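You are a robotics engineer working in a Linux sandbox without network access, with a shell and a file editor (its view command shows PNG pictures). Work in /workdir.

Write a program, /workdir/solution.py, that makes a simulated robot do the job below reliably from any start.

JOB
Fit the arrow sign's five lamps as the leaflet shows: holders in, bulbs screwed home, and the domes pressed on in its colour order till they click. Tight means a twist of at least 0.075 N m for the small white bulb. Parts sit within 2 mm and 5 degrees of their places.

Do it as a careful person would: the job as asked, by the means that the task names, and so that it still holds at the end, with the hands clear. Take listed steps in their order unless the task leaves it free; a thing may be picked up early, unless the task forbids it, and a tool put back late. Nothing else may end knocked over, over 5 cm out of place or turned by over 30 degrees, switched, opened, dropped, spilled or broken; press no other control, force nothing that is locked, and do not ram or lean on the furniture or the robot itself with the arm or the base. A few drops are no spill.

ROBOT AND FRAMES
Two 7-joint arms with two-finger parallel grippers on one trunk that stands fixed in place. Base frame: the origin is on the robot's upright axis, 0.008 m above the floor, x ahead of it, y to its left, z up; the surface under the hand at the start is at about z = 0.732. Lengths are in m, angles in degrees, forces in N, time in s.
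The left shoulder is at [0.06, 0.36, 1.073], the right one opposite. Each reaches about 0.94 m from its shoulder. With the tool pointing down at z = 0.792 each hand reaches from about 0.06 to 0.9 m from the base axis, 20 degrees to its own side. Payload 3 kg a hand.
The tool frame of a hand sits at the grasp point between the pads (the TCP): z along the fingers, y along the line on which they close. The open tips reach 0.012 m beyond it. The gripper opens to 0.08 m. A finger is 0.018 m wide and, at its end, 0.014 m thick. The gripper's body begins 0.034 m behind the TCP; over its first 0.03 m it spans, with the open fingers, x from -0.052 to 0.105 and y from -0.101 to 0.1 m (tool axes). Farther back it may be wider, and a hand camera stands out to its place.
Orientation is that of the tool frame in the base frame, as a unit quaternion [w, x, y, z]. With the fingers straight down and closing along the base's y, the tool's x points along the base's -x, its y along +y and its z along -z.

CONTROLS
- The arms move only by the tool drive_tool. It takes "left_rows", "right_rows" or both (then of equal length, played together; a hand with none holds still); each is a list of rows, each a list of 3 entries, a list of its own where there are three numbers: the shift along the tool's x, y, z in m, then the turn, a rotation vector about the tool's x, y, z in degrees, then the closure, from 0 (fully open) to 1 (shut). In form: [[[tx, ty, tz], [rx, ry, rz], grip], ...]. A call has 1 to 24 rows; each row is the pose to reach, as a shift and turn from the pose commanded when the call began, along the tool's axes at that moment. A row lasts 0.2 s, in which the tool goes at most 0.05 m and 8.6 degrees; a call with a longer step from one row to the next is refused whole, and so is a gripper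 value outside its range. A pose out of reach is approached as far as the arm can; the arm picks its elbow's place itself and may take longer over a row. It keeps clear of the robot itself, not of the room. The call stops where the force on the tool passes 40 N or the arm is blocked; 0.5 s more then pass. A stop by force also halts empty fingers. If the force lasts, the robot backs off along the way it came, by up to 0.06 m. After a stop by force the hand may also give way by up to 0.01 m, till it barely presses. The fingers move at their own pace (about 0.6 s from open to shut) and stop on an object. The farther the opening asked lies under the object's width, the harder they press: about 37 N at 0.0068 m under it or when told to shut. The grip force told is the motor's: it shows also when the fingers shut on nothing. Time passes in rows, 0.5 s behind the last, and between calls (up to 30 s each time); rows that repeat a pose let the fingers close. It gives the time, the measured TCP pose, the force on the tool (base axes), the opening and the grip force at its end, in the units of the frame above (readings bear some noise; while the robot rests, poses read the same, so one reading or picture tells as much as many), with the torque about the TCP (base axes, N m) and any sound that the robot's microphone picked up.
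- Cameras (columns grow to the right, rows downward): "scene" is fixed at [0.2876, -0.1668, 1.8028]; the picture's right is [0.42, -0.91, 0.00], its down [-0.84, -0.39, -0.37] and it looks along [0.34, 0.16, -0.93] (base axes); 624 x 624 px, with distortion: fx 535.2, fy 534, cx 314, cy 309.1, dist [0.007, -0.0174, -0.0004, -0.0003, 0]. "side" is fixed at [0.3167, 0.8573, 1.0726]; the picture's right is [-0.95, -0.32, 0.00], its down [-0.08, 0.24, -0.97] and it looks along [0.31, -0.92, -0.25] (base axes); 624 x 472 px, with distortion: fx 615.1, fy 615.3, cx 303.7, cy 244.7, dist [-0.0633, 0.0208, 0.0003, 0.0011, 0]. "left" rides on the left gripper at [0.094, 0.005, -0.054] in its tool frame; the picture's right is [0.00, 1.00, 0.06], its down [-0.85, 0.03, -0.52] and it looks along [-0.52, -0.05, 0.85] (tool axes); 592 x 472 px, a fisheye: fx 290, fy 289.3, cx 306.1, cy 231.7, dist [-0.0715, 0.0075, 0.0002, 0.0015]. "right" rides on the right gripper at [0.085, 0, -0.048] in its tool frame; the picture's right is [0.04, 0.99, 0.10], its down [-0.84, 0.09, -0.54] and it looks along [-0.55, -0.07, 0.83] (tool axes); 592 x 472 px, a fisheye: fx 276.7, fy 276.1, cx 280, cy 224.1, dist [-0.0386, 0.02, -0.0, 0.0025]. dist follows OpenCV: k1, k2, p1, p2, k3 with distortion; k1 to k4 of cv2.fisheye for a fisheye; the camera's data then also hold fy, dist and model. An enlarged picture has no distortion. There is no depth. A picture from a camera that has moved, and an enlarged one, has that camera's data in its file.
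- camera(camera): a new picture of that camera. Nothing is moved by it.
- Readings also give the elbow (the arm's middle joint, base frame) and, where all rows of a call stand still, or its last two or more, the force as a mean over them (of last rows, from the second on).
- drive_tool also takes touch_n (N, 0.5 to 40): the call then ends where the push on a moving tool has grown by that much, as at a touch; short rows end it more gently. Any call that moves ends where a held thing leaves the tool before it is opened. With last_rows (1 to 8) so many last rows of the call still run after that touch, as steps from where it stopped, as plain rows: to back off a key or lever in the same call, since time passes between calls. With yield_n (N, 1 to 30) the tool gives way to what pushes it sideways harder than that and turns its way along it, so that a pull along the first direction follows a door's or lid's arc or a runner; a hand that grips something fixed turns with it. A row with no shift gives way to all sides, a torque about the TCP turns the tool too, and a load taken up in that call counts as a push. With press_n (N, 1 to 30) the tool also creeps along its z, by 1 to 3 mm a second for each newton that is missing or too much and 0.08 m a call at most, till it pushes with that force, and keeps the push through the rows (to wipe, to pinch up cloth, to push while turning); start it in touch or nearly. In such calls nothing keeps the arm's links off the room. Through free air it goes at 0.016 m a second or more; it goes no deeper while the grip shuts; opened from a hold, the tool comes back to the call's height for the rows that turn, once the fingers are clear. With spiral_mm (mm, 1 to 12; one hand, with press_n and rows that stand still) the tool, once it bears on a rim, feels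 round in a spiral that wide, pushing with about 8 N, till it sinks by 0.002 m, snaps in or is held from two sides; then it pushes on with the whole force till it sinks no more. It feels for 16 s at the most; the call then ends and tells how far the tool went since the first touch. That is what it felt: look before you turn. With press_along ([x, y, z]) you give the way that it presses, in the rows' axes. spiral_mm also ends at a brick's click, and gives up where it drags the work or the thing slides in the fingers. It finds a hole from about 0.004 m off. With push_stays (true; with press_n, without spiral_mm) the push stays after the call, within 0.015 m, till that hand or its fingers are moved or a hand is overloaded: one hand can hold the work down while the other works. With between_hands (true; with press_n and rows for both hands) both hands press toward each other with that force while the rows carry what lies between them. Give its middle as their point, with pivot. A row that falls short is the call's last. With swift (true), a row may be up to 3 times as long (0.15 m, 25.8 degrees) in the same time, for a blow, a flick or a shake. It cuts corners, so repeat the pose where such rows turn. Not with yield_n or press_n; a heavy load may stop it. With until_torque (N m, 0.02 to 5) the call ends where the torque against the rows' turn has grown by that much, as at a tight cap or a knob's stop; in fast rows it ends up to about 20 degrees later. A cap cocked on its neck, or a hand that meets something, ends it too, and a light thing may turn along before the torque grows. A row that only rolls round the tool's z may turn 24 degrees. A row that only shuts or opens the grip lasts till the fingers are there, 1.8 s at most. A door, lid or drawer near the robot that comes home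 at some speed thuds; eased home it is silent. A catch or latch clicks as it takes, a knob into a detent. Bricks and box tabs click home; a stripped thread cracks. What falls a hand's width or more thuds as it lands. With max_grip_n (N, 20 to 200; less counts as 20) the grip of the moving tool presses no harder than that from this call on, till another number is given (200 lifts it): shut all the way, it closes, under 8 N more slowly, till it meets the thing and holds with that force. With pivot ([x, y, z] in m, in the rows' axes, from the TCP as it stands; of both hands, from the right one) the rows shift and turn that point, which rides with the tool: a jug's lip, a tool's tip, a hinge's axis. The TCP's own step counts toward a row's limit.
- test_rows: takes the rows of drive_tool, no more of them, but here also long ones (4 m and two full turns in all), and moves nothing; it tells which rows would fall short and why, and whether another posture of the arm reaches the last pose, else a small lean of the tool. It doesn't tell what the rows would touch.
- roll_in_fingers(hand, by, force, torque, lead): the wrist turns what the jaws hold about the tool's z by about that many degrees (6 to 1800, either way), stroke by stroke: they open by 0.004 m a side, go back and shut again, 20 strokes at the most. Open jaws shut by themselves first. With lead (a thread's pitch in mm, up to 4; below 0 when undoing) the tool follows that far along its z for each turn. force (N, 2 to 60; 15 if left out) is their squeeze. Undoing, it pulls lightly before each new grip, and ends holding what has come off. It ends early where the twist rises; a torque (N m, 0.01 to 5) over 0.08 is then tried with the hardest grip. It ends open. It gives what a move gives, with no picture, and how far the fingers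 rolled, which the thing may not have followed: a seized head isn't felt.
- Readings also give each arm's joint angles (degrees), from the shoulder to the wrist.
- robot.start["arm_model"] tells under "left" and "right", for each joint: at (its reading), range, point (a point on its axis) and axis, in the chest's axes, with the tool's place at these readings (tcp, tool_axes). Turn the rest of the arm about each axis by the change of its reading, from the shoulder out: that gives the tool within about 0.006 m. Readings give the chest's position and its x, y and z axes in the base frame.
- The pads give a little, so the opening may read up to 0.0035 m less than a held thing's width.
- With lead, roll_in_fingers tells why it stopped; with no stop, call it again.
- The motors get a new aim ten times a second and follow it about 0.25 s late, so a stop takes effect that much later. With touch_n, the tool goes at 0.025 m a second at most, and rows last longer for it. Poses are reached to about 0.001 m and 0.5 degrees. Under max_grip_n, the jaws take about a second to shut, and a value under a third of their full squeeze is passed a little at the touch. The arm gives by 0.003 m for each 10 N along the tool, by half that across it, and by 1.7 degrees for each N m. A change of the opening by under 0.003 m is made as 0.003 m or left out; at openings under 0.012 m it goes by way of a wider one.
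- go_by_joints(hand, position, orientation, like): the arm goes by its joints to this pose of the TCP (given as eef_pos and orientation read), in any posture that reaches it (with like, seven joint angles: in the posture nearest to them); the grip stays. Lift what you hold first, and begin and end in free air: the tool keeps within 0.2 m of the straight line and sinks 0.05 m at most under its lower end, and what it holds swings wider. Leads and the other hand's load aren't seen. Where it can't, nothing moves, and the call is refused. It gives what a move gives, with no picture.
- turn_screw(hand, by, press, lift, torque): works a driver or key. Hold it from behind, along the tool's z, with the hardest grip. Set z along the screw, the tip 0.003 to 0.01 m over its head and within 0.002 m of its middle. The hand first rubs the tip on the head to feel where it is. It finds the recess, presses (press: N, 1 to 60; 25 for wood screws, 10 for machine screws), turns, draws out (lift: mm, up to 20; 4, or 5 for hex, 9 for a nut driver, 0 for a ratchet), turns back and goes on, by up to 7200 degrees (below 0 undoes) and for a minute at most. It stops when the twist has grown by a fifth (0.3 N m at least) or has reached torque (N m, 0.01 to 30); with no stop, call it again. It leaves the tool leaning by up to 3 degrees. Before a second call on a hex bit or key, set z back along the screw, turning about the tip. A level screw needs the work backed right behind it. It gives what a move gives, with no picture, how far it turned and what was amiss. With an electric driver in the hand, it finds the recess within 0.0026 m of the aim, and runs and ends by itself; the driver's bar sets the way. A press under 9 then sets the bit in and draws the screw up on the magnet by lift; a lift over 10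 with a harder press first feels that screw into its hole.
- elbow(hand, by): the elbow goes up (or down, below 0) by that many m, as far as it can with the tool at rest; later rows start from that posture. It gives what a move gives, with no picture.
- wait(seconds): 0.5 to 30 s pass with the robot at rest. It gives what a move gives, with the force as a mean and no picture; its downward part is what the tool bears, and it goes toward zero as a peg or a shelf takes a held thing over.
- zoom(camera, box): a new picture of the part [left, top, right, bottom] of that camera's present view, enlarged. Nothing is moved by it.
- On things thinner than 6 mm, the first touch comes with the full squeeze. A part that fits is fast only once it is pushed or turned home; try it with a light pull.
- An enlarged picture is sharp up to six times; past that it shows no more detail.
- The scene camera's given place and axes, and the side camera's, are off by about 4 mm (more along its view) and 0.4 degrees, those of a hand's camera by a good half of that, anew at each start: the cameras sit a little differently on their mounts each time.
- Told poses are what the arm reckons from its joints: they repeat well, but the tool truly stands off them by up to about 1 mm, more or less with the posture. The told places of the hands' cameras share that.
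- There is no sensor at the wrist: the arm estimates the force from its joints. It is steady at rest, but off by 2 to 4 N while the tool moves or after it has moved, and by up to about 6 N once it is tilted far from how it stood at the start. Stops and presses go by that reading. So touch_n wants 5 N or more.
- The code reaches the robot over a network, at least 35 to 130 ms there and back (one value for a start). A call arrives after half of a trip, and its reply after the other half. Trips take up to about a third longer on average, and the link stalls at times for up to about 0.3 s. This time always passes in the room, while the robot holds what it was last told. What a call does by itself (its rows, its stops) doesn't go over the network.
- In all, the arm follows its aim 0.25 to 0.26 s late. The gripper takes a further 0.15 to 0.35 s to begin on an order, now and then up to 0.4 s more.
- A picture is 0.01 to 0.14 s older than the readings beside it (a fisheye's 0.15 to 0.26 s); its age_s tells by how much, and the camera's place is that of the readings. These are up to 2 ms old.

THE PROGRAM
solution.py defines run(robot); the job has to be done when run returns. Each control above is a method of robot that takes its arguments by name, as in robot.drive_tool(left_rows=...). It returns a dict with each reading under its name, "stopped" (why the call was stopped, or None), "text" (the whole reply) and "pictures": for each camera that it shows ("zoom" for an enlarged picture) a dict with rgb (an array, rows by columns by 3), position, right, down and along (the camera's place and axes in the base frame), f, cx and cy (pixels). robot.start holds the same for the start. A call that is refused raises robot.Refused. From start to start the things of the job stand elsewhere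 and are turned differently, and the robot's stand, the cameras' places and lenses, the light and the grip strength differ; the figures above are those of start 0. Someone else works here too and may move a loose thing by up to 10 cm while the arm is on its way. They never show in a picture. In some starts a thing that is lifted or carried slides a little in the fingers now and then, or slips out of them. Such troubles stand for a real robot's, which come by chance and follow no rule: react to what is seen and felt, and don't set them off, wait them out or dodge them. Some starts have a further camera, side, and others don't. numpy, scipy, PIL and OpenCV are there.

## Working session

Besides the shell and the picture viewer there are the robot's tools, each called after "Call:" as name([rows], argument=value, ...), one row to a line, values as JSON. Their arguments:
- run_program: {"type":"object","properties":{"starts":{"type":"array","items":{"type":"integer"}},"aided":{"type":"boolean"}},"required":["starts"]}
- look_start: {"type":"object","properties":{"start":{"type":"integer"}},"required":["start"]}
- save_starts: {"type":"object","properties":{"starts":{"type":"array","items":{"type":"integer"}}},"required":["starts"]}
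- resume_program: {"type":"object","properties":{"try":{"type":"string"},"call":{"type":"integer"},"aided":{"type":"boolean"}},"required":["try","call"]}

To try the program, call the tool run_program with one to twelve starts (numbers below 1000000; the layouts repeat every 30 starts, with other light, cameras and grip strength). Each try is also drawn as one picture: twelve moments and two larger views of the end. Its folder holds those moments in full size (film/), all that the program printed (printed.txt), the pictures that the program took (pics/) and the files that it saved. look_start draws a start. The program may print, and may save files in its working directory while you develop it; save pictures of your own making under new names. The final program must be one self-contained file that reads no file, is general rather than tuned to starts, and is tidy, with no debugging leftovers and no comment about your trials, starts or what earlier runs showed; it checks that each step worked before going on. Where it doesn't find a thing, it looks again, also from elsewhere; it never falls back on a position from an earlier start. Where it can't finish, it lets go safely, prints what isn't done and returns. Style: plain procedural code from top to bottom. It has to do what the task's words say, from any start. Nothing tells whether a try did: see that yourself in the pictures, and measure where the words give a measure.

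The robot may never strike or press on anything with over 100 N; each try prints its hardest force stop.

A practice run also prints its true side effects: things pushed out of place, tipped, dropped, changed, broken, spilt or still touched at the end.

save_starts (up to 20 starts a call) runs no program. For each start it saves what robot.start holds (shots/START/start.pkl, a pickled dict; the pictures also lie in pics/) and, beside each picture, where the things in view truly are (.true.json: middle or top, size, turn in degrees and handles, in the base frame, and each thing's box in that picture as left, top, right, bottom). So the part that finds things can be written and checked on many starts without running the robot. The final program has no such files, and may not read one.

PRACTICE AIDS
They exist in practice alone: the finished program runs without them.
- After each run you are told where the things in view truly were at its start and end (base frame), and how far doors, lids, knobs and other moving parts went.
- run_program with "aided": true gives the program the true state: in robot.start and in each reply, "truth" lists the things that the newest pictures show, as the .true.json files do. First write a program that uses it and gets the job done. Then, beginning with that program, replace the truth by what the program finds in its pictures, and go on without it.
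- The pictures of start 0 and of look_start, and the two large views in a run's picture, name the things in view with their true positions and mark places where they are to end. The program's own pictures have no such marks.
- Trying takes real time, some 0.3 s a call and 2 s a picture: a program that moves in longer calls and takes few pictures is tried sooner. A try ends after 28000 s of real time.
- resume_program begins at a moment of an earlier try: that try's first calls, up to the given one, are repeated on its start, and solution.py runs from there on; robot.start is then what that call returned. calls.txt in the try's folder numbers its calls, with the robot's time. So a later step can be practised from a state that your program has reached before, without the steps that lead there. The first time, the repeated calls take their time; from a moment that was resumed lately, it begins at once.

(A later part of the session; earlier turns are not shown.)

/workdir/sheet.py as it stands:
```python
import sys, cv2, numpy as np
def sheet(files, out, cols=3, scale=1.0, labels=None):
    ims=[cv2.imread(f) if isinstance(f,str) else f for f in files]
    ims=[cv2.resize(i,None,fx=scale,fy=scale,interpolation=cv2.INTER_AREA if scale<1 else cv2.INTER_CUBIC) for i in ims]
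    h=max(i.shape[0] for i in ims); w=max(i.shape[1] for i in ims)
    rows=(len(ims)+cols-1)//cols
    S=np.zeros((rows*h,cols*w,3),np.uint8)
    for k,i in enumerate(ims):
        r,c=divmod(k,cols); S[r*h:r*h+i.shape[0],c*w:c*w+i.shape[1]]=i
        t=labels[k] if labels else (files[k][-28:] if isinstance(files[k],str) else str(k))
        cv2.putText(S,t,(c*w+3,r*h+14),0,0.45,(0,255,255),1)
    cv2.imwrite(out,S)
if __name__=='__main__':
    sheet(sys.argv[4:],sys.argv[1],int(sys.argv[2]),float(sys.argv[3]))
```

```bash
cd /workdir && cat src/h_leaflet.py src/i_survey.py src/j_plan.py
```

```text
# ---------------------------------------------------------------- the leaflet

def arrow_on_leaflet(view):
    """Find the leaflet's drawing of the sign from above: five discs within a red arrow.

    Returns their colours from the tail to the point and the ray to the middle one; or None.
    """
    slope, cell = unit([0, 1, LEAFLET_SLOPE]), 0.5 * MM
    along, up = np.meshgrid(np.arange(-0.28, 0.28, cell), np.arange(-0.03, 0.32, cell))
    foot = [0, bench["leaflet"], TABLE_LEVEL * bench["size"]]
    pixels = project(view, apply(bench["jig"], foot + along[..., None] * X + up[..., None] * slope))
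    page = sample(view["rgb"], pixels)
    page = np.uint8(np.clip(page * (200 / np.median(page[100:-100, 200:-200], axis=(0, 1))), 0, 255))
    rim = cv2.GaussianBlur(redness(dict(rgb=page)), (0, 0), 2)
    strong = np.uint8(cv2.cvtColor(page, cv2.COLOR_RGB2HSV)[..., 1] > 115)
    strong = cv2.erode(strong, cv2.getStructuringElement(cv2.MORPH_ELLIPSE, (13, 13)))
    _, labels, _, centres = cv2.connectedComponentsWithStats(strong)
    discs, seats, edge, face = (points[:, :2] @ [1, 1j] for points in (centres[1:], SEATS, SIGN_EDGE, SIGN_FACE))
    best, found = 0.04, None
    for first in discs:
        for last in discs[abs(discs - first) > 60]:
            scale = (last - first) / (seats[-1] - seats[0])
            misses = abs(discs - (first + scale * (seats - seats[0]))[:, None])
            if misses.min(axis=1).max() > 0.04 * abs(last - first):
                continue
            lines = [first + scale * (np.linspace(corners, np.roll(corners, 1), 12) - seats[0])
                     for corners in ((edge + face) / 2, 2.5 * edge - 1.5 * face)]
            on_rim, outside = (sample(rim, np.dstack([line.real, line.imag])) for line in lines)
            if np.percentile(on_rim - outside, 30) > best:
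                best, masks = np.percentile(on_rim - outside, 30), [labels == k + 1 for k in misses.argmin(axis=1)]
                found = [colour_name(np.median(page[mask], axis=0)) for mask in masks], ray(view, pixels[masks[2]].mean(axis=0))
    return found


def crossing(origins, rays):
    """The point nearest to all the rays."""
    across = [np.eye(3) - np.outer(along, along) for along in rays]
    return np.linalg.solve(sum(across), sum(a @ origin for a, origin in zip(across, origins)))


# ---------------------------------------------------------------- looking over the bench

def look_from(hand, target, yaw, back, up, radius):
    pose = viewpoint(hand, target, yaw, back, up)
    stand_aside(OTHER[hand], pose[1, 3])
    travel(hand, pose)
    return look(hand, target, radius)


def scan(offset, far_yaw):
    """Overlapping views of the jig and of the table round it, each hand taking its own side."""
    views = []
    for hand in HANDS:
        outward = SIDE[hand] * np.sign(bench["jig"][1, 0])
        for across, yaw, alongs in ((-0.13, 0, (0.41, 0.25, 0.09)), (0.12, far_yaw, (0.07, 0.23, 0.39))):
            for along in alongs:
                target = apply(bench["jig"], [outward * (along + offset), across - offset * (across < 0), TABLE_LEVEL])
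                views.append(look_from(hand, target, -yaw * SIDE[hand], 0.07, 0.33, 0.2))
    return views


def find_sign():
    """Spot the sign from where the hands are; failing that, from higher up."""
    views = [make_view(hand, rig["robot"].start["pictures"][hand]) for hand in HANDS]
    for x in (0.5, 0.68, None):
        spotted = spot_sign(views)
        if spotted:
            return spotted
        views = []
        for hand in HANDS if x else []:
            go(hand, tool_pose([x, 0.22 * SIDE[hand], 1.15], 0))
            views.append(make_view(hand, call("camera", camera=hand)["pictures"][hand]))
    raise RuntimeError("the sign was not found")


def survey():
    """Find the sign, true up the cameras and list the parts."""
    pose, size = find_sign()
    bench.update(jig=pose, size=size, table=pose[2, 3] + TABLE_LEVEL, leaflet=LEAFLET_FOOT, parts=[], lost=[], failed=[])
    finger_views = []
    for hand in HANDS:
        go(hand, tool_pose([0.4, 0.45 * SIDE[hand], pose[2, 3] + 0.25], 0))
        for width in (0.03, FULL_OPENING):
            set_jaws(hand, width)
            call("wait", seconds=0.5)
            finger_views.append(look(hand, measured(hand)[:3, 3], width / 2 + 0.02))
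    views = scan(0, 100)
    if calibrate(finger_views, views, pose, size) < 0.7:
        views += scan(0.05, 50)
        if calibrate(finger_views, views, *(spot_sign(views) or (pose, size))) < 0.6:
            raise RuntimeError("the sign could not be measured")
    bench.update(jig=bench["sign"], table=on_sign(Z * TABLE_LEVEL)[2])
    discover(views, KINDS)


def read_leaflet():
    """The domes' colours from tail to point, once two views agree on them. They also tell where the leaflet stands."""
    readings = []
    for hand, yaw, back in (("left", -25, 0.22), ("right", 20, 0.22), ("right", 0, 0.16), ("left", -10, 0.28)):
        view = look_from(hand, apply(bench["jig"], [0.06, bench["leaflet"] + 0.05, 0.05]), yaw, back, 0.22, 0.19)
        reading = arrow_on_leaflet(view)
        if reading and "white" not in reading[0]:
            for colours, sight, origin in readings:
                if colours == reading[0]:
                    disc = crossing([origin, eye(view)[:3, 3]], [sight, reading[1]])
                    bench["leaflet"] = apply(inverse(bench["jig"]), disc)[1] - (disc[2] - bench["table"]) / LEAFLET_SLOPE
                    return colours
            readings.append((*reading, eye(view)[:3, 3]))
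    raise RuntimeError("the leaflet could not be read")


def loose_parts():
    return [part for part in bench["parts"] if part["seat"] is None]


def missing_colours():
    known = [part["colour"] for part in bench["parts"] + list(rig["held"].values()) if part]
    return [colour for colour in KINDS if known.count(colour) < bench["needed"].count(colour)]


def forget(part):
    bench["parts"] = others(part)
    bench["lost"].append(middle_of(part))


def refresh(view, but=None):
    """Bring the list of loose parts up to date with what a view shows."""
    for part in loose_parts():
        if part is not but and in_picture(view, project(view, middle_of(part)), 30):
            score = support(part, [view], relief(middle_of(part), others(part)))
            if score is not None and score < 0.45:
                forget(part)
    discover([view], missing_colours())


def look_for_lost():
    """Look round the places where parts were last known, from two sides if need be."""
    while bench["lost"] and missing_colours():
        place = np.r_[bench["lost"].pop()[:2], bench["table"]]
        hand = "left" if place[1] > 0 else "right"
        for yaw, up in ((10, 0.27), (110, 0.33)):
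            if missing_colours():
                discover([look_from(hand, place, -yaw * SIDE[hand], 0.06, up, 0.62 * up)], missing_colours())
    bench["lost"] = []


def look_everywhere(round_number):
    """Survey the bench anew, each time from other places."""
    bench["parts"] = [part for part in bench["parts"] if part["seat"] is not None]
    discover(scan(0.06 * (round_number % 3), (60, 110)[round_number % 2]), KINDS)


# ---------------------------------------------------------------- choosing a grip
# A part is fitted from a grip on its head, along its axis. From a grip on its foot the other hand
# can take it that way. Any other grip only serves to carry it to a free spot.

HEAD = {"holder": 29.6 * MM, "bulb": 31 * MM, "dome": 34 * MM}
SQUEEZE = {"holder": 40, "bulb": 25, "dome": 45}
ALL_ROUND = range(0, 360, 15)
# Use, height on the axis (mm), width (mm), turns of the hand, how far that point is past the TCP (mm), cost.
GRIPS = {
    ("holder", "upright"): [("head", 24, 20, ALL_ROUND, [5.6], 0)],
    ("holder", "inverted"): [("foot", 5, 21, [0, 90, 180, 270], [6], 0)],
    ("holder", "lying"): [("foot", 2.5, 21, [0], [4, 7], 0), ("carry", 5, 21, [0, 180], [4, 7], 0),
                          ("carry", 21, 20, [0, 180], [4, 7], 0), ("carry", 14.8, 30, [90, 270], [4, 9], 0.5)],
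    ("bulb", "upright"): [("head", 27, 21, ALL_ROUND, [4], 0)],
    ("bulb", "inverted"): [("foot", 8, 13, ALL_ROUND, [7], 0)],
    ("bulb", "lying"): [("foot", 4.5, 13, [0], [3, 7], 0), ("carry", 5, 13, [0, 180], [3, 7], 0.3),
                        ("carry", 27.5, 21, [0, 180], [4, 7], 0),
                        ("carry", 27.5, 24, [20, 160, 200, 340], [4, 7], 0.6),
                        ("carry", 28.5, 30, [40, 140, 220, 320], [4, 7], 1.5),
                        ("carry", 20.5, 41, [90, 270], [4, 7], 1), ("carry", 20.5, 41, [80, 100, 260, 280], [4], 2)],
    ("dome", "upright"): [("head", 30, 44, ALL_ROUND, [4], 0)],
    ("dome", "inverted"): [("foot", 5, 46, ALL_ROUND, [2], 0)],
    ("dome", "lying"): [("foot", 6, 46, [0], [3], 0), ("carry", 22, 45, [0, 180], [3], 0)],
}
USE_COST = {"head": 0, "foot": 1, "carry": 4}
GAP_COST = {5: 0, 3: 0.6, 2: 3.2, 1: 7}


def spread_over(solids, spacing):
    """Points all over solids that were stacked from rectangles."""
    points = []
    for solid in solids:
        layers = solid.reshape(-1, 4, 3)
        for lower, upper in zip(layers, layers[1:]):
            for layer in np.linspace(lower, upper, 2 + int(abs(upper - lower).max() / spacing / 2)):
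                xs, ys = (np.linspace(a, b, 2 + int(abs(b - a) / spacing)) for a, b in zip(layer[0, :2], layer[3, :2]))
                points += [[x, y, layer[0, 2]] for x in xs for y in ys]
    return np.array(points)


FINGER_POINTS = spread_over(PAD + FINGER, 5 * MM)
BODY_POINTS = spread_over(PALM + PLUG, 14 * MM)
CAMERA_POINTS = spread_over(CAMERA, 14 * MM)


def widened(ground):
    """The height map with everything on it grown by so many millimetres."""
    origin, heights = ground
    return {n: (origin, cv2.dilate(heights, cv2.getStructuringElement(cv2.MORPH_ELLIPSE, (2 * n + 1, 2 * n + 1))))
            for n in (1, 2, 3, 5, 12)}


def room_for(hand, pose, width, maps):
    """The gap (mm) that the open fingers can leave to either side, and the cost of its tightness; or None."""
    body = apply(pose, np.r_[BODY_POINTS, CAMERA_POINTS + rig["mount"][hand][:3, 3]])
    if height_over(maps[5], body).min() < 4 * MM:
        return None
    for gap, cost in GAP_COST.items():
        fingers = apply(pose, np.concatenate(both_fingers([FINGER_POINTS], width + 2 * (gap + 0.5) * MM)))
        if height_over(maps[gap], fingers).min() > 1.2 * MM:
            return gap + 0.5, cost + (height_over(maps[12], body).min() < 9 * MM)
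    return None


def possible_grips(part):
    """Every grip in the table for a part as it lies: use, pose of the tool, width and cost."""
    axis = part["pose"][:3, 2]
    if abs(axis[2]) > 0.75:
        posture, frame = ("upright", turn(Y * 180)) if axis[2] > 0 else ("inverted", np.eye(4))
    else:
        level = unit(np.cross(Z, axis))
        posture, frame = "lying", np.eye(4)
        frame[:3, :3] = part["pose"][:3, :3].T @ np.c_[-axis, level, np.cross(-axis, level)]
    leans = [(roll, pitch) for roll in ((0, -7, 7, -14, 14) if posture == "lying" else (0,))
             for pitch in (0, -10, 10, -20, 20, -30, 30, -40, 40)]
    for use, height, width, twists, depths, cost in GRIPS[part["kind"], posture]:
        centre = part["pose"] @ shift(Z * height * MM * bench["size"]) @ frame
        for twist in twists:
            for roll, pitch in leans:
                pose = centre @ turn(Z * twist) @ turn(X * roll) @ turn(Y * pitch)
                serves = pitch == 0 or (use == "foot" and posture == "lying" and -30 <= pitch < 0)
                awkward = cost + abs(roll) / 14 + 16 * (1 + pose[2, 2])
                for k, depth in enumerate(depths):
                    for aside in (0, -4, 4) if use == "carry" and height > 10 else (0,):
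                        yield (use if serves else "carry", pose @ shift([aside * MM, 0, -depth * MM]),
                               width * MM * bench["size"], awkward + 0.8 * k + abs(aside) / 5)


def choose_grip(part, hands, fitters):
    """The best grip by one of the hands on a part that one of the fitters is to fit; or None."""
    options = []
    for use, pose, width, cost in possible_grips(part):
        for hand in hands:
            served = use if (hand if use == "head" else OTHER[hand]) in fitters else "carry"
            options.append(dict(hand=hand, use=served, pose=pose, width=width, cost=cost + USE_COST[served]))
    maps, best = widened(relief(middle_of(part), others(part))), None
    for grip in sorted(options, key=lambda option: option["cost"]):
        hand, pose = grip["hand"], grip["pose"]
        if best and grip["cost"] >= best["cost"]:
            break
        room = pose[2, 2] < -0.78 and reaches(hand, pose, 4 * MM) and room_for(hand, pose, grip["width"], maps)
        if room:
            wrist = wrap(yaw_and_lean(pose)[0] - middle_yaw(hand, pose[:3, 3]))
            change = np.linalg.norm(turn_of(inverse(rig["aim"][hand]) @ pose)) if len(hands) == 1 else 0
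            grip["cost"] += room[1] + (wrist / 170) ** 2 + min(change / 50, 0.8)
            grip["cost"] += max(0, 1 - (ARM_LENGTH - stretch(hand, pose)) / 0.025)
            grip["cost"] += 2 * sum(abs(pose - failed)[:3, :3].max() < 0.3 and abs(pose - failed)[:3, 3].max() < 0.01
                                    for failed in bench["failed"])
            if not best or grip["cost"] < best["cost"]:
                best = dict(grip, part=part, opening=grip["width"] + 2 * room[0] * MM)
    return best


def best_grip(parts, fitters):
    grips = [choose_grip(part, HANDS, fitters) for part in parts]
    return min(filter(None, grips), key=lambda grip: grip["cost"], default=None)
```

```bash
cd /workdir && cat src/k_handle.py src/l_fit.py src/z_run.py
```

```text
# ---------------------------------------------------------------- picking up, passing over, setting down

IN_FINGERS = np.array([4 * MM, 0.7 * MM, 4 * MM, 1, 10, 2])


def in_hand(hand):
    """The part that a hand holds, at its present pose."""
    part = rig["held"][hand]
    if opening(hand) < 6 * MM:
        raise RuntimeError(f"the {part['kind']} slipped from the {hand} hand")
    part["pose"] = measured(hand) @ part["grip"]
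    return part


def close_on(hand, part, width):
    """Shut the jaws, which centre the part between them, and check that they hold it."""
    set_jaws(hand, 0, SQUEEZE[part["kind"]])
    if not 0.62 * width < opening(hand) < width + 4 * MM:
        held_width = opening(hand)
        set_jaws(hand, max(width, held_width) + 6 * MM)
        raise RuntimeError(f"the {hand} hand closed to {held_width / MM:.0f} mm on the {part['kind']}")
    grip = inverse(measured(hand)) @ part["pose"]
    centre = grip[:3, 3] - grip[:3, 2] * (grip[:3, 3] @ grip[:3, 2])
    if abs(grip[1, 2]) < 0.2:
        grip = shift(-Y * centre[1]) @ about(centre, swing(grip[:3, 2], grip[:3, 2] * [1, 0, 1])) @ grip
    rig["held"][hand] = dict(part, grip=grip, seat=None)


def let_go(hand):
    set_jaws(hand, min(opening(hand) + 10 * MM, FULL_OPENING))
    rig["held"][hand] = None


def pick_up(grip, fitters):
    """Come down on a part, looking at it twice on the way, and lift it. Returns the grip as it was taken."""
    hand, part, views = grip["hand"], grip["part"], []
    stand_aside(OTHER[hand], grip["pose"][1, 3])
    for height, radius in ((0.115, 0.125), (0.06, 0.06)):
        travel(hand, shift(Z * height) @ grip["pose"])
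        views.append(look(hand, middle_of(part), radius))
        if len(views) == 1:
            refresh(views[0], but=part)
        ground = relief(middle_of(part), others(part))
        found = best_fit([part] + guesses(views[-1], part["colour"], middle_of(part), ground), views, ground)
        if not found or (support(found, views[-1:], ground) or 1) < 0.5:
            forget(part)
            raise RuntimeError(f"the {part['colour']} {part['kind']} is not where it was")
        part.update(found)
        grip = choose_grip(part, [hand], fitters)
        if not grip:
            raise RuntimeError(f"no room for the {hand} hand at the {part['kind']}")
    pose = grip["pose"]
    upward = unit(Z - pose[:3, 1] * pose[2, 1])
    bench["failed"].append(pose)
    travel(hand, shift(0.05 * upward) @ pose)
    set_jaws(hand, grip["opening"])
    go(hand, pose, step=5 * MM, touch_n=8)
    close_on(hand, part, grip["width"])
    bench["parts"] = others(part)
    go(hand, shift(0.03 * upward) @ pose, aloft(shift(0.03 * upward) @ pose), step=0.02)
    in_hand(hand)
    bench["failed"].pop()
    return grip


def free_spot():
    """A place on the table before the jig that both hands reach, clear of the other parts."""
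    spots = apply(bench["jig"], [[x, y, 0] for x in np.arange(-0.4, 0.41, 0.02) for y in (-0.18, -0.23)])
    gaps = np.min([np.linalg.norm((spots - middle_of(part))[:, :2], axis=1) for part in bench["parts"]], axis=0)
    costs = np.linalg.norm(spots[:, :2] - [0.45, 0], axis=1) + 10 * np.maximum(0.14 - gaps, 0)
    return np.r_[spots[costs.argmin(), :2], bench["table"]]


def set_down(hand):
    """Put the held part on a free spot, turned so that either hand can take it."""
    part, spot, options = in_hand(hand), free_spot(), []
    level = shift(spot - middle_of(part)) @ levelled(part)
    level = settled(part["kind"], level, relief(spot, []))
    for yaw in ALL_ROUND:
        pose = about(spot, Z * yaw) @ level
        tool = pose @ inverse(part["grip"])
        wrists = [wrap(yaw_and_lean(tool)[0] - middle_yaw(hand, spot))]
        if abs(pose[2, 2]) < 0.5:
            wrists += [wrap(bearing(pose[:3, 2]) - middle_yaw(taker, spot)) for taker in HANDS]
        options.append((np.abs(wrists).max(), tool))
    tool = min(options, key=lambda option: option[0])[1]
    stand_aside(OTHER[hand], spot[1])
    travel(hand, shift(Z * 0.018) @ tool)
    move(hand, tool, step=2 * MM, touch_n=6)
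    bench["parts"].append(in_hand(hand))
    let_go(hand)
    go(hand, shift(Z * 0.03) @ tool, aloft(tool), step=0.02)


def refit_held(hand, views, ground):
    """See how the part now sits in the fingers: it may have slid along the pads or swung between them."""
    part, tool = in_hand(hand), measured(hand)
    swung = [dict(part, pose=about(apply(tool, 3 * MM * Z), tool[:3, 1] * angle) @ part["pose"]) for angle in range(-42, 43, 3)]
    offsets = grid(9 * MM, 25) @ tool[:3, [0, 2, 1]].T
    slid = best_match(swung, np.concatenate([offsets + side * tool[:3, 1] for side in (-0.8 * MM, 0, 0.8 * MM)]), views, ground)[1]
    fits = [fit(start, views, ground, IN_FINGERS, tool[:3, :3], (2, 1.5, 1, 0.7, 0.5)) for start in (part, slid or part)]
    scores = [support(fitted, views, ground) or 0 for fitted in fits]
    if max(scores) < 0.4:
        raise RuntimeError(f"the {part['kind']} is not seen in the {hand} hand")
    part["grip"] = inverse(tool) @ fits[int(scores[1] > scores[0] + 0.04)]["pose"]
    return in_hand(hand)


def meeting_pose(hand, angle):
    """A hand's pose for passing a part over, with this angle between the two hands."""
    return tool_pose([0.46, 0, bench["table"] + 0.16], -90 * SIDE[hand], -X * SIDE[hand] * angle / 2)


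def head_pose(part, near):
    """The pose of the tool that holds a part by its head and is turned least from a given one."""
    pose = turn(swing(near[:3, 2], -part["pose"][:3, 2])) @ near
    pose[:3, 3] = apply(part["pose"], Z * HEAD[part["kind"]] * bench["size"])
    return pose


def hand_over(giver):
    """The giver holds a part out by its foot, and the other hand takes it by its head."""
    taker, part = OTHER[giver], in_hand(giver)
    angle = angle_between(Z, -part["grip"][:3, 2])
    width = GRIPS[part["kind"], "upright"][0][2] * MM * bench["size"]
    stand_aside(taker, 0)
    travel(giver, meeting_pose(giver, angle))
    set_jaws(taker, width + 0.018)
    pose = head_pose(in_hand(giver), meeting_pose(taker, angle))
    go(taker, aloft(rig["aim"][taker]), shift(Y * SIDE[taker] * 0.1) @ pose @ shift(-Z * 0.06), pose @ shift(-Z * 0.05))
    middle = middle_of(in_hand(giver))
    part = refit_held(giver, [look(hand, middle, 0.06) for hand in HANDS], relief(middle, []))
    if angle_between(Z, -part["grip"][:3, 2]) < 76:
        raise RuntimeError(f"the {part['kind']} has swung too far in the {giver} hand")
    pose = head_pose(part, pose)
    go(taker, pose @ shift(-Z * 0.035))
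    go(taker, pose, step=4 * MM, touch_n=8)
    close_on(taker, in_hand(giver), width)
    let_go(giver)
    away = rig["aim"][giver] @ shift(-Z * 0.05)
    go(giver, away, shift(Y * SIDE[giver] * 0.1) @ away, step=0.025)
    stand_aside(giver, 0)
    return taker


# ---------------------------------------------------------------- fitting the parts

# Heights of a part's foot over the sign's face: where it first can meet something, and when it is home.
ENTRY = {"holder": 6.3 * MM, "bulb": 19.4 * MM, "dome": 47 * MM}
HOME = {"holder": -10.2 * MM, "bulb": 6 * MM, "dome": 0.0}
THREAD_PITCH = 2.8
TIGHT = 0.11


def seat_pose(seat, height=0.0):
    return bench["sign"] @ shift((SEATS[seat] + Z * height) * bench["size"])


def fitters_of(seat):
    """The hands that reach a seat with the fingers straight down."""
    stretches = {hand: stretch(hand, tool_pose(seat_pose(seat, 0.015)[:3, 3], 0)) for hand in HANDS}
    return [hand for hand in HANDS if stretches[hand] <= max(ARM_LENGTH - 0.025, min(stretches.values()))]


def ring_offset(view, seat, axes, screens):
    """How far a view shows a seat's ring from where it is thought to be, along the first two axes."""
    ring = dict(kind="ring", colour="white", pose=seat_pose(seat))
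    ground = relief(middle_of(ring), [part for part in bench["parts"] if part["seat"] != seat])
    ground = (ground[0], np.where(ground[1] < ring["pose"][2, 3] + 8 * MM, 0, ground[1]))
    screened = dict(view, hands=view["hands"] + screens)
    score, found = best_match([ring], grid(7 * MM, 41) @ axes.T, [screened], ground)
    if score < 0.4:
        raise RuntimeError(f"seat {seat + 1} is not seen")
    found = fit(found, [screened], ground, np.array([2 * MM, 2 * MM, 1e-6, 1e-3, 1e-3, 1e-3]), axes, (0.6, 0.5))
    return (found["pose"] - ring["pose"])[:3, 3]


def seat_views(hand, seat, part):
    """Views of a seat and a part at it from both hands, tied to each other by the seat's ring."""
    middle = (seat_pose(seat)[:3, 3] + middle_of(part)) / 2
    screens = [solid for other in bench["parts"] if other["seat"] == seat for solid in solids_of(other)] + solids_of(part)
    own, second = look(hand, middle, 0.065), look(OTHER[hand], middle, 0.07)
    offset = ring_offset(own, seat, np.eye(3), screens)
    bench["sign"] = shift(offset) @ bench["sign"]
    for other in bench["parts"]:
        if other["seat"] is not None:
            other["pose"] = shift(offset) @ other["pose"]
    second["told"] = shift(-ring_offset(second, seat, eye(second)[:3, :3], screens)) @ second["told"]
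    return [own, second]


def watch(hand, seat):
    """Bring a hand's camera to where it sees a seat from the side."""
    travel(hand, viewpoint(hand, seat_pose(seat)[:3, 3], -52 * SIDE[hand], 0.38, 0.17))


def over_seat(hand, seat, height):
    """The tool's pose that holds its part upright over a seat, square to it, with the foot at a height."""
    part = in_hand(hand)
    turns = range(0, 360, 90 if part["kind"] == "holder" else 1)
    poses = [seat_pose(seat, height) @ turn(Z * yaw) @ inverse(part["grip"]) for yaw in turns]
    near = np.linalg.norm((poses[0] - rig["aim"][hand])[:2, 3]) < 0.02
    wanted = rig["aim"][hand] if near else tool_pose([0, 0, 0], -12 * SIDE[hand])
    return max(poses, key=lambda pose: pose[:3, 1] @ wanted[:3, 1])


def line_up(hand, seat):
    """Hold the part just over its seat, and correct its place by what both cameras show."""
    height = ENTRY[in_hand(hand)["kind"]] + 0.02
    place = seat_pose(seat)[:3, 3]
    stand_aside(OTHER[hand], place[1])
    travel(hand, over_seat(hand, seat, height))
    watch(OTHER[hand], seat)
    for _ in range(3):
        part = refit_held(hand, seat_views(hand, seat, in_hand(hand)), relief(place, []))
        if angle_between(-Z, part["grip"][:3, 2]) > 12 or part["grip"][2, 3] > HEAD[part["kind"]] + 7 * MM:
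            raise RuntimeError(f"the {part['kind']} sits askew in the {hand} hand")
        error = np.linalg.norm((part["pose"] - seat_pose(seat))[:2, 3])
        if error < 2.5 * MM and angle_between(Z, part["pose"][:3, 2]) < 4:
            return
        go(hand, over_seat(hand, seat, height))


def foot_height(hand):
    return (in_hand(hand)["pose"] - bench["sign"])[2, 3] / bench["size"]


def press(hand, force, rows, **options):
    """Push straight down. Returns the robot's report."""
    along = -rig["aim"][hand][2, :3]
    drive(hand, [rig["aim"][hand]] * rows, press_n=force, press_along=along.tolist(), **options)
    return rig["reply"]["text"]


def insert_holder(hand, seat):
    go(hand, over_seat(hand, seat, ENTRY["holder"] + 3 * MM), step=0.01)
    move(hand, over_seat(hand, seat, HOME["holder"] - 2 * MM), step=1.5 * MM, touch_n=6)
    if foot_height(hand) > HOME["holder"] + 5 * MM:
        press(hand, 20, 10, spiral_mm=3)
    press(hand, 25, 6)
    if foot_height(hand) > HOME["holder"] + 2 * MM:
        raise RuntimeError("the holder did not go into its pocket")
    let_go(hand)


def twist(hand, by, **options):
    """Roll what is between the jaws, following its thread. Returns the robot's report."""
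    reply = call("roll_in_fingers", hand=hand, by=by, force=15, lead=np.sign(by) * THREAD_PITCH * bench["size"], **options)
    rig["aim"][hand] = measured(hand)
    rig["closure"][hand] = float(np.clip(1 - opening(hand) / FULL_OPENING, 0, 1))
    return reply["text"]


def screw_bulb(hand, seat):
    go(hand, over_seat(hand, seat, ENTRY["bulb"] + 4 * MM), step=0.01)
    move(hand, over_seat(hand, seat, HOME["bulb"] + 2 * MM), step=1.5 * MM, touch_n=5)
    if foot_height(hand) > ENTRY["bulb"] - 7 * MM:
        press(hand, 8, 10, spiral_mm=3)
    if foot_height(hand) > ENTRY["bulb"] - 6 * MM:
        raise RuntimeError("the bulb did not enter its holder")
    rig["held"][hand] = None
    if not any("rose to the torque" in twist(hand, 900, torque=TIGHT) for _ in range(3)):
        raise RuntimeError("the bulb did not come tight")


def press_dome(hand, seat):
    go(hand, over_seat(hand, seat, ENTRY["dome"] + 4 * MM), over_seat(hand, seat, 12 * MM), step=0.01)
    move(hand, over_seat(hand, seat, HOME["dome"] - 2 * MM), step=1.5 * MM, touch_n=6)
    report = rig["reply"]["text"]
    for force in (20, 30):
        if "snap" not in report:
            report = press(hand, force, 8)
    if "snap" not in report:
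        raise RuntimeError("the dome did not click")
    let_go(hand)


def check_seated(hand, seat, colour):
    """With the hand lifted, see that the part stands home in its seat."""
    go(hand, shift(Z * 0.06) @ rig["aim"][hand], step=0.015)
    kind = KINDS[colour]
    part = dict(kind=kind, colour=colour, seat=seat, pose=seat_pose(seat, HOME[kind]))
    views, ground = seat_views(hand, seat, part), relief(middle_of(part), [])
    part["pose"] = seat_pose(seat, HOME[kind])
    seen = fit(part, views, (ground[0], np.minimum(ground[1], bench["sign"][2, 3])), np.array([MM, MM, 5 * MM, 3, 3, 3]))
    note("seated", kind, (seen["pose"] - part["pose"])[:3, 3] / MM, angle_between(Z, seen["pose"][:3, 2]), support(seen, views, ground))
    bench["parts"].append(part)


# ---------------------------------------------------------------- the job

def take(colour, seat):
    """Get a part of the colour by its head into a hand that reaches the seat. Returns that hand."""
    for _ in range(6):
        look_for_lost()
        wanted, fitters = [part for part in loose_parts() if part["colour"] == colour], fitters_of(seat)
        if not wanted:
            bench["searches"] += 1
            if bench["searches"] > 6:
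                raise LookupError(f"no {colour} {KINDS[colour]} is to be found")
            look_everywhere(bench["searches"])
            continue
        grip = best_grip(wanted, fitters)
        if not grip or grip["cost"] > 9:
            in_the_way = [part for part in loose_parts() if part["colour"] != colour
                          and any(np.linalg.norm(middle_of(part) - middle_of(one)) < 0.11 for one in wanted)]
            clearing = best_grip(in_the_way, [])
            if clearing:
                grip, fitters = clearing, []
        if not grip:
            raise LookupError(f"no {colour} {KINDS[colour]} lies where a hand can take it")
        grip = pick_up(grip, fitters)
        if grip["use"] != "carry":
            return grip["hand"] if grip["use"] == "head" else hand_over(grip["hand"])
        set_down(grip["hand"])
    raise RuntimeError(f"no good grip on a {colour} {KINDS[colour]}")


def recover():
    """After a mishap: lift both hands clear, note what has slipped out, and put down what is still held."""
    for hand in sorted(HANDS, key=lambda name: rig["held"][name] is not None):
        here = rig["aim"][hand] = measured(hand)
        back = here @ shift(-Z * 0.04)
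        move(hand, back, aloft(back), step=0.02)
        if rig["held"][hand] and opening(hand) < 6 * MM:
            rig["held"][hand] = None
            bench["lost"].append(here[:3, 3])
    for hand in HANDS:
        if rig["held"][hand]:
            set_down(hand)


def fit_part(colour, seat):
    """Fit one part, starting afresh after each mishap."""
    for attempt in range(8):
        try:
            if attempt:
                recover()
            hand = take(colour, seat)
            line_up(hand, seat)
            {"holder": insert_holder, "bulb": screw_bulb, "dome": press_dome}[KINDS[colour]](hand, seat)
            check_seated(hand, seat, colour)
            return
        except (RuntimeError, rig["robot"].Refused) as mishap:
            print(f"Lamp {seat + 1}: {mishap}")
    raise LookupError(f"the {KINDS[colour]} of lamp {seat + 1} could not be fitted")


def run(robot):
    set_up(robot)
    try:
        survey()
        bench.update(needed=["black"] * 5 + ["white"] * 5 + read_leaflet(), searches=0)
        for step, colour in enumerate(bench["needed"]):
            fit_part(colour, step % 5)
        print("All five lamps are fitted.")
    except (LookupError, RuntimeError, robot.Refused) as reason:
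        print("Not done:", reason)
        import traceback; traceback.print_exc()
    for hand in HANDS:
        stand_aside(hand, SIDE[hand] * 0.1)
```

```bash
cd /workdir && cat dev/log.py dev/lib.py tmp/x.py pk.py; cat runs/011_start19/notes.txt; cat runs/011_start0/notes.txt
```

```text
import pickle, time, sys
_mv = make_view
_n = [0, 0]
def make_view(hand, picture):
    v = _mv(hand, picture)
    f = sys._getframe(1); names = []
    while f is not None and f.f_code.co_name != 'run' and len(names) < 3:
        if f.f_code.co_name not in ('look', 'wrapped'): names.append(f.f_code.co_name)
        f = f.f_back
    v['id'] = _n[0]
    pickle.dump(dict(v, rgb=cv2.imencode('.png', v['rgb'])[1], cam=hand, tag='<'.join(names), truth=rig.get('truth'), call=_n[1], err=dict(rig['mount_error']), bench=pickle.dumps((bench, rig['held'], {h: measured(h) for h in HANDS}))), open(f'p{_n[0]:03d}.pkl', 'wb'))
    _n[0] += 1
    return v
_call = call
def call(control, **a):
    r = _call(control, **a); _n[1] += 1
    if 'truth' in r: rig['truth'] = r['truth']
    if 'left_eef_pos' in r:
        h = a.get('hand') or ('left' if 'left_rows' in a else 'right')
        ex = [l for l in r['text'].split('\n') if not l.startswith(('time_s', 'left_', 'right_', 'chest', 'left joints allow', 'right joints allow'))]
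        o = {k: (np.round(v, 2).tolist() if not isinstance(v, str) else v) for k, v in a.items() if not k.endswith('rows') and k != 'hand'}
        rig['last']=h
        with open('moves.txt', 'a') as f:
            print(f"[{_n[1]}] t={r['time_s']} {h[0]} {o or ''} p={r[h+'_eef_pos']} F={r[h+'_contact_force']} w={r[h+'_width']} g={r[h+'_finger_force']} q={[round(a) for a in r[h+'_joint angles']]}", *ex, file=f)
    return r
np.set_printoptions(precision=1, suppress=True, linewidth=200)
_t0 = time.time()
def note(*a):
    a = [round(float(x), 2) if isinstance(x, (float, np.floating)) else x for x in a]
    for n in ('moves.txt', 'notes.txt'):
        with open(n, 'a') as f: print(f'#{_n[1]} p{_n[0]}', *a, file=f)
def _true(part):
    T = [t for t in rig.get('truth') or [] if part['kind'] in t['name']]
    if not T: return ''
    t = min(T, key=lambda t: np.linalg.norm(middle_of(part) - t['centre']))
    return f"err {(middle_of(part) - t['centre']) / MM} tilt {angle_between(Z, part['pose'][:3, 2]):.0f}/{t['tilt']}"
def _wrap(name, before=None, after=None):
    f = globals()[name]
    def wrapped(*a, **k):
        if before: note(name, *before(*a, **k))
        try: r = f(*a, **k)
        except Exception as e:
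            if not getattr(e, 'noted', 0): e.noted = 1; note('!!', name, repr(e))
            raise
        if after: note(name + ':', *after(r, *a, **k))
        return r
    globals()[name] = wrapped
_g = lambda g: (g['hand'], g['part']['colour'], g['use'], g['cost'], 'at', g['pose'][:3, 3] / MM, 'w', g['width'] / MM, g['opening'] / MM, 'yaw', *yaw_and_lean(g['pose']))
_wrap('pick_up', lambda g, f: _g(g), lambda r, g, f: _g(r) + ('got', opening(r['hand']) / MM))
_wrap('close_on', lambda h, p, w: (_true(p),))
_wrap('refit_held', lambda h, *a: (rig['held'][h]['grip'][:3, 3] / MM, 57.3 * rig['held'][h]['grip'][:3, 2]), lambda r, h, v, g: (r['grip'][:3, 3] / MM, 57.3 * r['grip'][:3, 2], _true(r), *[support(r, [w], g) for w in v]))
_wrap('ring_offset', None, lambda r, *a: (r / MM,))
def _save(c, s):
    pickle.dump((bench, {k: v for k, v in rig.items() if k != 'robot'}), open(f'state{_n[1]:04d}.pk', 'wb'))
    return '=======', c, s, 'real', round(time.time() - _t0), 'sim', rig['reply']['time_s']
_wrap('fit_part', _save)
_wrap('survey', lambda: (pickle.dump(rig['robot'].start, open('start.pk', 'wb')),), lambda r: (len(bench['parts']), 'size', 100 * bench['size'], bench['sign'][:3, 3] / MM, [t['centre'] for t in rig['robot'].start.get('truth', []) if 'sign' in t['name']]))
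_wrap('calibrate', None, lambda r, *a: (r, *[np.r_[e[:3, 3] / MM, turn_of(e)] for e in rig['mount_error'].values()]))
_wrap('read_leaflet', None, lambda r: (r, bench['leaflet'] / MM))
_wrap('forget', lambda p: (p['colour'], middle_of(p) / MM, _true(p)))
for _k in ('set_down', 'hand_over', 'recover', 'look_everywhere'): _wrap(_k, lambda *a: a)
for _k in ('line_up', 'insert_holder', 'screw_bulb', 'press_dome', 'check_seated', 'take'): _wrap(_k)
_x = lambda t: [l for l in t.split('\n') if not l.startswith(('time_s', 'left_', 'right_', 'chest', 'left joints allow', 'right joints allow'))]
_wrap('press', lambda h, *a, **k: (*a, k, 'foot', foot_height(h) / MM), lambda r, h, *a, **k: ('foot', foot_height(h) / MM, *_x(r)))
_wrap('twist', lambda h, *a, **k: (measured(h)[:3, 3] / MM,), lambda r, h, *a, **k: (measured(h)[:3, 3] / MM, *_x(r)))
import sys,glob,pickle,json,os
sys.path.insert(0,'/workdir')
from sheet import sheet
exec(''.join(open(f).read() for f in sorted(glob.glob('/workdir/src/*.py'))))
class FakeRobot: pass
def load_views(d):
    V=[]
    for f in sorted(glob.glob(d+'/p*.pkl')):
        v=pickle.load(open(f,'rb'))
        if v['rgb'].ndim<3: v['rgb']=cv2.imdecode(v['rgb'],1)
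        V.append(v)
    return V
def load(d):
    r=FakeRobot(); r.start=pickle.load(open(d+'/start.pk','rb')); set_up(r)
    return r.start,load_views(d)
def draw(view,pts,col=(0,255,255),im=None,k=1):
    if im is None: im=cv2.resize(view['rgb'][...,::-1],None,fx=k,fy=k,interpolation=cv2.INTER_CUBIC)
    for p in project(view,pts):
        if abs(p).max()<5000: cv2.circle(im,tuple(np.round(((p+.5)*k-.5)*8).astype(int)),6,col,-1,cv2.LINE_AA,3)
    return im
np.set_printoptions(precision=2,suppress=True,linewidth=200)
def truth_of(st,V):
    T=list(st['truth'])
    return [t for t in T if 'shirt' not in t['name']]
def crop(v,p,g,size=260):
    pts,px,nn,w=part_outline(v,p,g); c=project(v,middle_of(p)); k=size/(1.5*length_of(p['kind'])*v['f']/apply(inverse(eye(v)),middle_of(p))[2])
    M=np.array([[k,0,size/2-k*c[0]],[0,k,size/2-k*c[1]]]); im=cv2.warpAffine(v['rgb'][...,::-1].copy(),M,(size,size),flags=cv2.INTER_CUBIC)
    for q,n,ww in zip(px,nn,w):
        e=edge_match(v,p['colour'],q[None,None],n[None],np.ones(1))[0]
        cv2.circle(im,tuple(np.int32(8*(M@np.r_[q,1]))),7,(0,255,0) if e>.7 else (0,255,255) if e>.3 else (0,0,255),-1,cv2.LINE_AA,3)
    if len(px): cv2.putText(im,f"{v.get('id')}: {edge_match(v,p['colour'],px[None],nn,w)[0]:.2f} n{len(w)}",(40,14),0,.5,(255,255,255))
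    return im
def hand_solids(view): return placed(view["tool"], both_fingers(PAD + FINGER, view["opening"]) + PALM)
def at(d,k):
    """view k of run d with bench/rig state restored"""
    d=glob.glob(f'/workdir/runs/{d}')[0]
    if rig.get('dir')!=d:
        r=FakeRobot(); r.start=pickle.load(open(d+'/start.pk','rb')); set_up(r); rig['dir']=d
    v=pickle.load(open(f'{d}/p{k:03d}.pkl','rb')); v['rgb']=cv2.imdecode(v['rgb'],1)
    b,rig['held'],v['tools']=pickle.loads(v['bench']); bench.clear(); bench.update(b); rig['mount_error']=v['err']; rig['aim']=dict(v['tools'])
    return v
def note(*a): pass
exec(open('dev/lib.py').read())
ims=[]
for d,k in (('011_start19',22),('011_start19',23),('011_start19',24),('011_start19',25),('011_start0',22),('011_start0',23)):
    v=at(d,k); ring=dict(kind='ring',colour='white',pose=seat_pose(0)); g=relief(middle_of(ring),[]); g=(g[0],g[1]*0)
    sc,f=best_match([ring],grid(3*MM,41)@eye(v)[:3,:3].T,[v],g); print(sc,(f['pose']-ring['pose'])[:3,3]/MM)
    _l=length_of; length_of=lambda k:0.036; SS=SHAPES; 
    length_of=_l
    pts,px,nn,w=part_outline(v,f,g); c=project(v,middle_of(f)); K=560/(.052*v['f']/apply(inverse(eye(v)),middle_of(f))[2])
    M=np.array([[-K,0,280+K*c[0]],[0,-K,220+K*c[1]]]); im=cv2.warpAffine(v['rgb'][...,::-1].copy(),M,(560,440),flags=cv2.INTER_CUBIC); im=cv2.convertScaleAbs(im,alpha=190/np.percentile(im,90))
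    for q in px[::5]: cv2.circle(im,tuple(np.int32(8*(M@np.r_[q,1]))),7,(0,0,255),-1,cv2.LINE_AA,3)
    ims.append(im)
sheet(ims,'tmp/a.png',3,1)
exec(open('/workdir/dev/lib.py').read())
d=glob.glob(f'runs/{sys.argv[1]}')[0]; ids=[]
for a in sys.argv[4:]: ids+=range(int(a.split('-')[0]),int(a.split('-')[-1])+1)
V=[pickle.load(open(f'{d}/p{k:03d}.pkl','rb')) for k in ids]
sheet([(cv2.imdecode(v['rgb'],1))[...,::-1] for v in V],'tmp/a.png',int(sys.argv[2]),float(sys.argv[3]),[f"{v['id']} {v['hand'][0]} {v['tag'][:22]}" for v in V])
#0 p0 survey None
#38 p18 calibrate: 1.0 [ 0.3  1.8  3.9 -0.1  0.2 -0.1] [-2.5 -2.   4.5 -0.2 -0.  -0.1]
#38 p18 survey: 15 size 101.36 [597.9  55.1 769.5] [[0.597, 0.055, 0.763]]
#43 p20 read_leaflet: ['yellow', 'red', 'blue', 'yellow', 'green'] 239.77
#43 p20 fit_part ======= black 0 real 92 sim 85.3
#43 p20 pick_up left black head 0.0 at [627.7 423.3 778. ] w 20.27 31.27 yaw -44.1 [ 0. -0.  0.]
#50 p22 close_on err [ 0.7 -0.4 -1.1] tilt 0/0
#52 p22 pick_up: left black head 0.01 at [627.7 422.6 777.8] w 20.27 31.27 yaw -45.43 [ 0.  0. -0.] got 19.8
#57 p24 ring_offset: [-0.7 -0.4 -0. ]
#57 p24 ring_offset: [0.4 0.  0.5]
#57 p24 refit_held [-0.1  0.  30.1] [ -0.   -0.  -57.3]
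#57 p24 refit_held: [ 0.9 -0.  28.8] [ -1.1  -0.  -57.3] err [ 0.1  0.1 -0. ] tilt 1/0 0.63 0.74
#59 p24 press 25 6 {} foot -8.58
#60 p24 press: foot -9.17
#64 p26 !! ring_offset RuntimeError('seat 1 is not seen')
#64 p26 recover
#66 p26 pick_up left black head 0.0 at [458.3 223.2 768.9] w 20.27 31.27 yaw -57.04 [ 0.  0. -0.]
#71 p28 forget black [458.7 223.5 754.1] err [ 0.7 -0.5 -0.9] tilt 0/0
#71 p28 !! pick_up RuntimeError('the black holder is not where it was')
#71 p28 recover
#77 p30 pick_up left black head 0.0 at [459.5 226.6 769. ] w 20.27 31.27 yaw -59.33 [ 0. -0.  0.]
#79 p31 forget black [579.4 224.5 784.1] err [-7.6  0.5  9.1] tilt 97/0
#81 p32 forget black [458.3 223.2 754.1] err [ 0.3 -0.8 -0.9] tilt 0/0
#81 p32 !! pick_up RuntimeError('the black holder is not where it was')
#81 p32 recover
#87 p34 pick_up left black head 0.0 at [459.5 226.2 769. ] w 20.27 31.27 yaw -60.36 [ 0. -0.  0.]
#89 p35 forget black [579.9 224.3 784. ] err [-7.1  0.3  9. ] tilt 97/0
#91 p36 forget black [458.4 223.4 754.1] err [ 0.4 -0.6 -0.9] tilt 0/0
#91 p36 !! pick_up RuntimeError('the black holder is not where it was')
#91 p36 recover
#101 p40 pick_up left black head 0.0 at [458.8 224.3 769. ] w 20.27 31.27 yaw -58.09 [-0.  0.  0.]
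#103 p41 forget black [574.3 224.3 790.1] err [-12.7   0.3  15.1] tilt 2/0
#103 p41 forget black [588.5 231.1 790. ] err [ 1.5  7.1 15. ] tilt 178/0
#105 p42 forget black [458.6 223.4 754.1] err [ 0.6 -0.6 -0.9] tilt 0/0
#105 p42 !! pick_up RuntimeError('the black holder is not where it was')
#105 p42 recover
#111 p44 pick_up left black head 0.0 at [459.5 226.3 769. ] w 20.27 31.27 yaw -58.88 [ 0.  0. -0.]
#113 p45 forget black [579.7 224.1 783.6] err [-7.3  0.1  8.6] tilt 97/0
#118 p46 close_on err [ 0.5 -0.4 -0.9] tilt 0/0
#120 p46 pick_up: left black head 0.0 at [458.5 223.6 769. ] w 20.27 31.27 yaw -57.22 [ 0. -0.  0.] got 19.8
#124 p48 !! ring_offset RuntimeError('seat 1 is not seen')
#124 p48 recover
#126 p48 set_down left
#133 p49 pick_up left black head 0.0 at [585.3 224.8 805.5] w 20.27 31.27 yaw -57.16 [ 0. -0.  0.]
#135 p50 forget black [585.3 224.8 790.6] err [-1.7  0.8 15.6] tilt 0/0
#135 p50 !! pick_up RuntimeError('the black holder is not where it was')
#135 p50 recover
#139 p51 pick_up left black head 0.0 at [585.6 225.  805.5] w 20.27 31.27 yaw -56.37 [ 0. -0.  0.]
#141 p52 forget black [585.6 225.  790.6] err [-1.4  1.  15.6] tilt 0/0
#141 p52 !! pick_up RuntimeError('the black holder is not where it was')
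#141 p52 !! fit_part LookupError('the holder of lamp 1 could not be fitted')
#0 p0 survey None
#38 p18 calibrate: 0.99 [-0.9  1.3 -2.8 -0.   0.1  0.1] [ 1.   1.3  0.3  0.   0.3 -0.1]
#38 p18 survey: 15 size 102.94 [579.  -70.8 762.7] [[0.58, -0.07, 0.756]]
#43 p20 read_leaflet: ['yellow', 'red', 'blue', 'yellow', 'green'] 242.46
#43 p20 fit_part ======= black 0 real 87 sim 86.7
#43 p20 pick_up left black head 0.0 at [653.  262.8 771.2] w 20.59 31.59 yaw -54.47 [ 0. -0.  0.]
#50 p22 close_on err [ 0.7 -0.6 -1.2] tilt 0/0
#52 p22 pick_up: left black head 0.01 at [654.7 262.4 770.9] w 20.59 31.59 yaw -53.93 [ 0. -0.  0.] got 19.5
#57 p24 !! ring_offset RuntimeError('seat 1 is not seen')
#57 p24 recover
#59 p24 set_down left
#64 p24 pick_up left black head 0.0 at [402.4  -1.4 762.8] w 20.59 31.59 yaw -93.16 [-0.1  0.1  0. ]
#71 p26 close_on err [ 0.3 -0.5 -0.9] tilt 0/0
#73 p26 pick_up: left black head 0.01 at [402.3  -1.5 762.2] w 20.59 31.59 yaw -92.85 [ 0. -0.  0.] got 19.5
#77 p28 !! ring_offset RuntimeError('seat 1 is not seen')
#77 p28 recover
#79 p28 set_down left
#84 p28 pick_up left black head 0.0 at [402.3  -0.1 762.4] w 20.59 31.59 yaw -93.41 [-0.2  0.   0. ]
#91 p30 close_on err [ 0.2 -1.5 -1. ] tilt 0/0
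#93 p30 pick_up: left black head 0.01 at [402.2  -0.5 762.1] w 20.59 31.59 yaw -93.3 [ 0. -0.  0.] got 19.5
#97 p32 !! ring_offset RuntimeError('seat 1 is not seen')
#97 p32 recover
#99 p32 set_down left
#104 p32 pick_up left black head 0.0 at [402.9  -1.2 763. ] w 20.59 31.59 yaw -93.22 [ 0.   0.2 -0. ]
#111 p34 close_on err [ 0.2 -0.8 -0.9] tilt 0/0
#113 p34 pick_up: left black head 0.01 at [403.2  -0.8 762.1] w 20.59 31.59 yaw -93.38 [-0.  0.  0.] got 19.5
#117 p36 !! ring_offset RuntimeError('seat 1 is not seen')
#117 p36 recover
#119 p36 set_down left
#124 p36 pick_up left black head 0.0 at [403.   -1.3 761.9] w 20.59 31.59 yaw -93.06 [-0.  -0.2  0. ]
#131 p38 close_on err [ 0.1 -0.7 -1.1] tilt 0/0
#133 p38 pick_up: left black head 0.01 at [403.1  -0.7 762. ] w 20.59 31.59 yaw -94.02 [ 0.  0. -0.] got 19.5
#137 p40 !! ring_offset RuntimeError('seat 1 is not seen')
#137 p40 recover
#139 p40 set_down left
#144 p40 pick_up left black head 0.0 at [403.1  -0.9 762.3] w 20.59 31.59 yaw -93.21 [ 0.  -0.2  0. ]
#151 p42 close_on err [ 0.1 -1.1 -0.9] tilt 0/0
#153 p42 pick_up: left black head 0.01 at [403.1  -1.1 762.2] w 20.59 31.59 yaw -92.56 [ 0. -0.  0.] got 19.5
#157 p44 !! ring_offset RuntimeError('seat 1 is not seen')
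#157 p44 recover
#159 p44 set_down left
#164 p44 pick_up left black head 0.0 at [402.7  -0.5 762.3] w 20.59 31.59 yaw -93.29 [-0.2  0.   0. ]
#171 p46 close_on err [-0.3 -0.8 -0.8] tilt 0/0
#173 p46 pick_up: left black head 0.01 at [402.7  -0.8 762.3] w 20.59 31.59 yaw -93.5 [ 0. -0.  0.] got 19.5
#177 p48 !! ring_offset RuntimeError('seat 1 is not seen')
#177 p48 recover
#179 p48 set_down left
#184 p48 pick_up left black head 0.0 at [402.6  -0.2 762.2] w 20.59 31.59 yaw -93.1 [ 0.1 -0.1  0. ]
#191 p50 close_on err [-0.4 -0.9 -0.9] tilt 0/0
#193 p50 pick_up: left black head 0.0 at [402.6   0.1 762.2] w 20.59 31.59 yaw -93.21 [ 0. -0.  0.] got 19.5
#197 p52 !! ring_offset RuntimeError('seat 1 is not seen')
#197 p52 !! fit_part LookupError('the holder of lamp 1 could not be fitted')
```

```bash
cd /workdir && python3 pk.py 011_start19 3 0.8 22-27 && cp tmp/a.png tmp/b.png && python3 tmp/x.py
```

```text
0.34818203838350464 [-0.81 -0.42 -0.09]
0.5690084327720955 [-0.08  0.14  0.13]
0.3903704050953861 [ 0.37  0.26 -0.  ]
0.36883308123157044 [ 0.86 -0.34  0.4 ]
0.28573002332728215 [-0.16 -1.12 -0.17]
0.5149340463138692 [-0.52 -0.05 -0.7 ]
```

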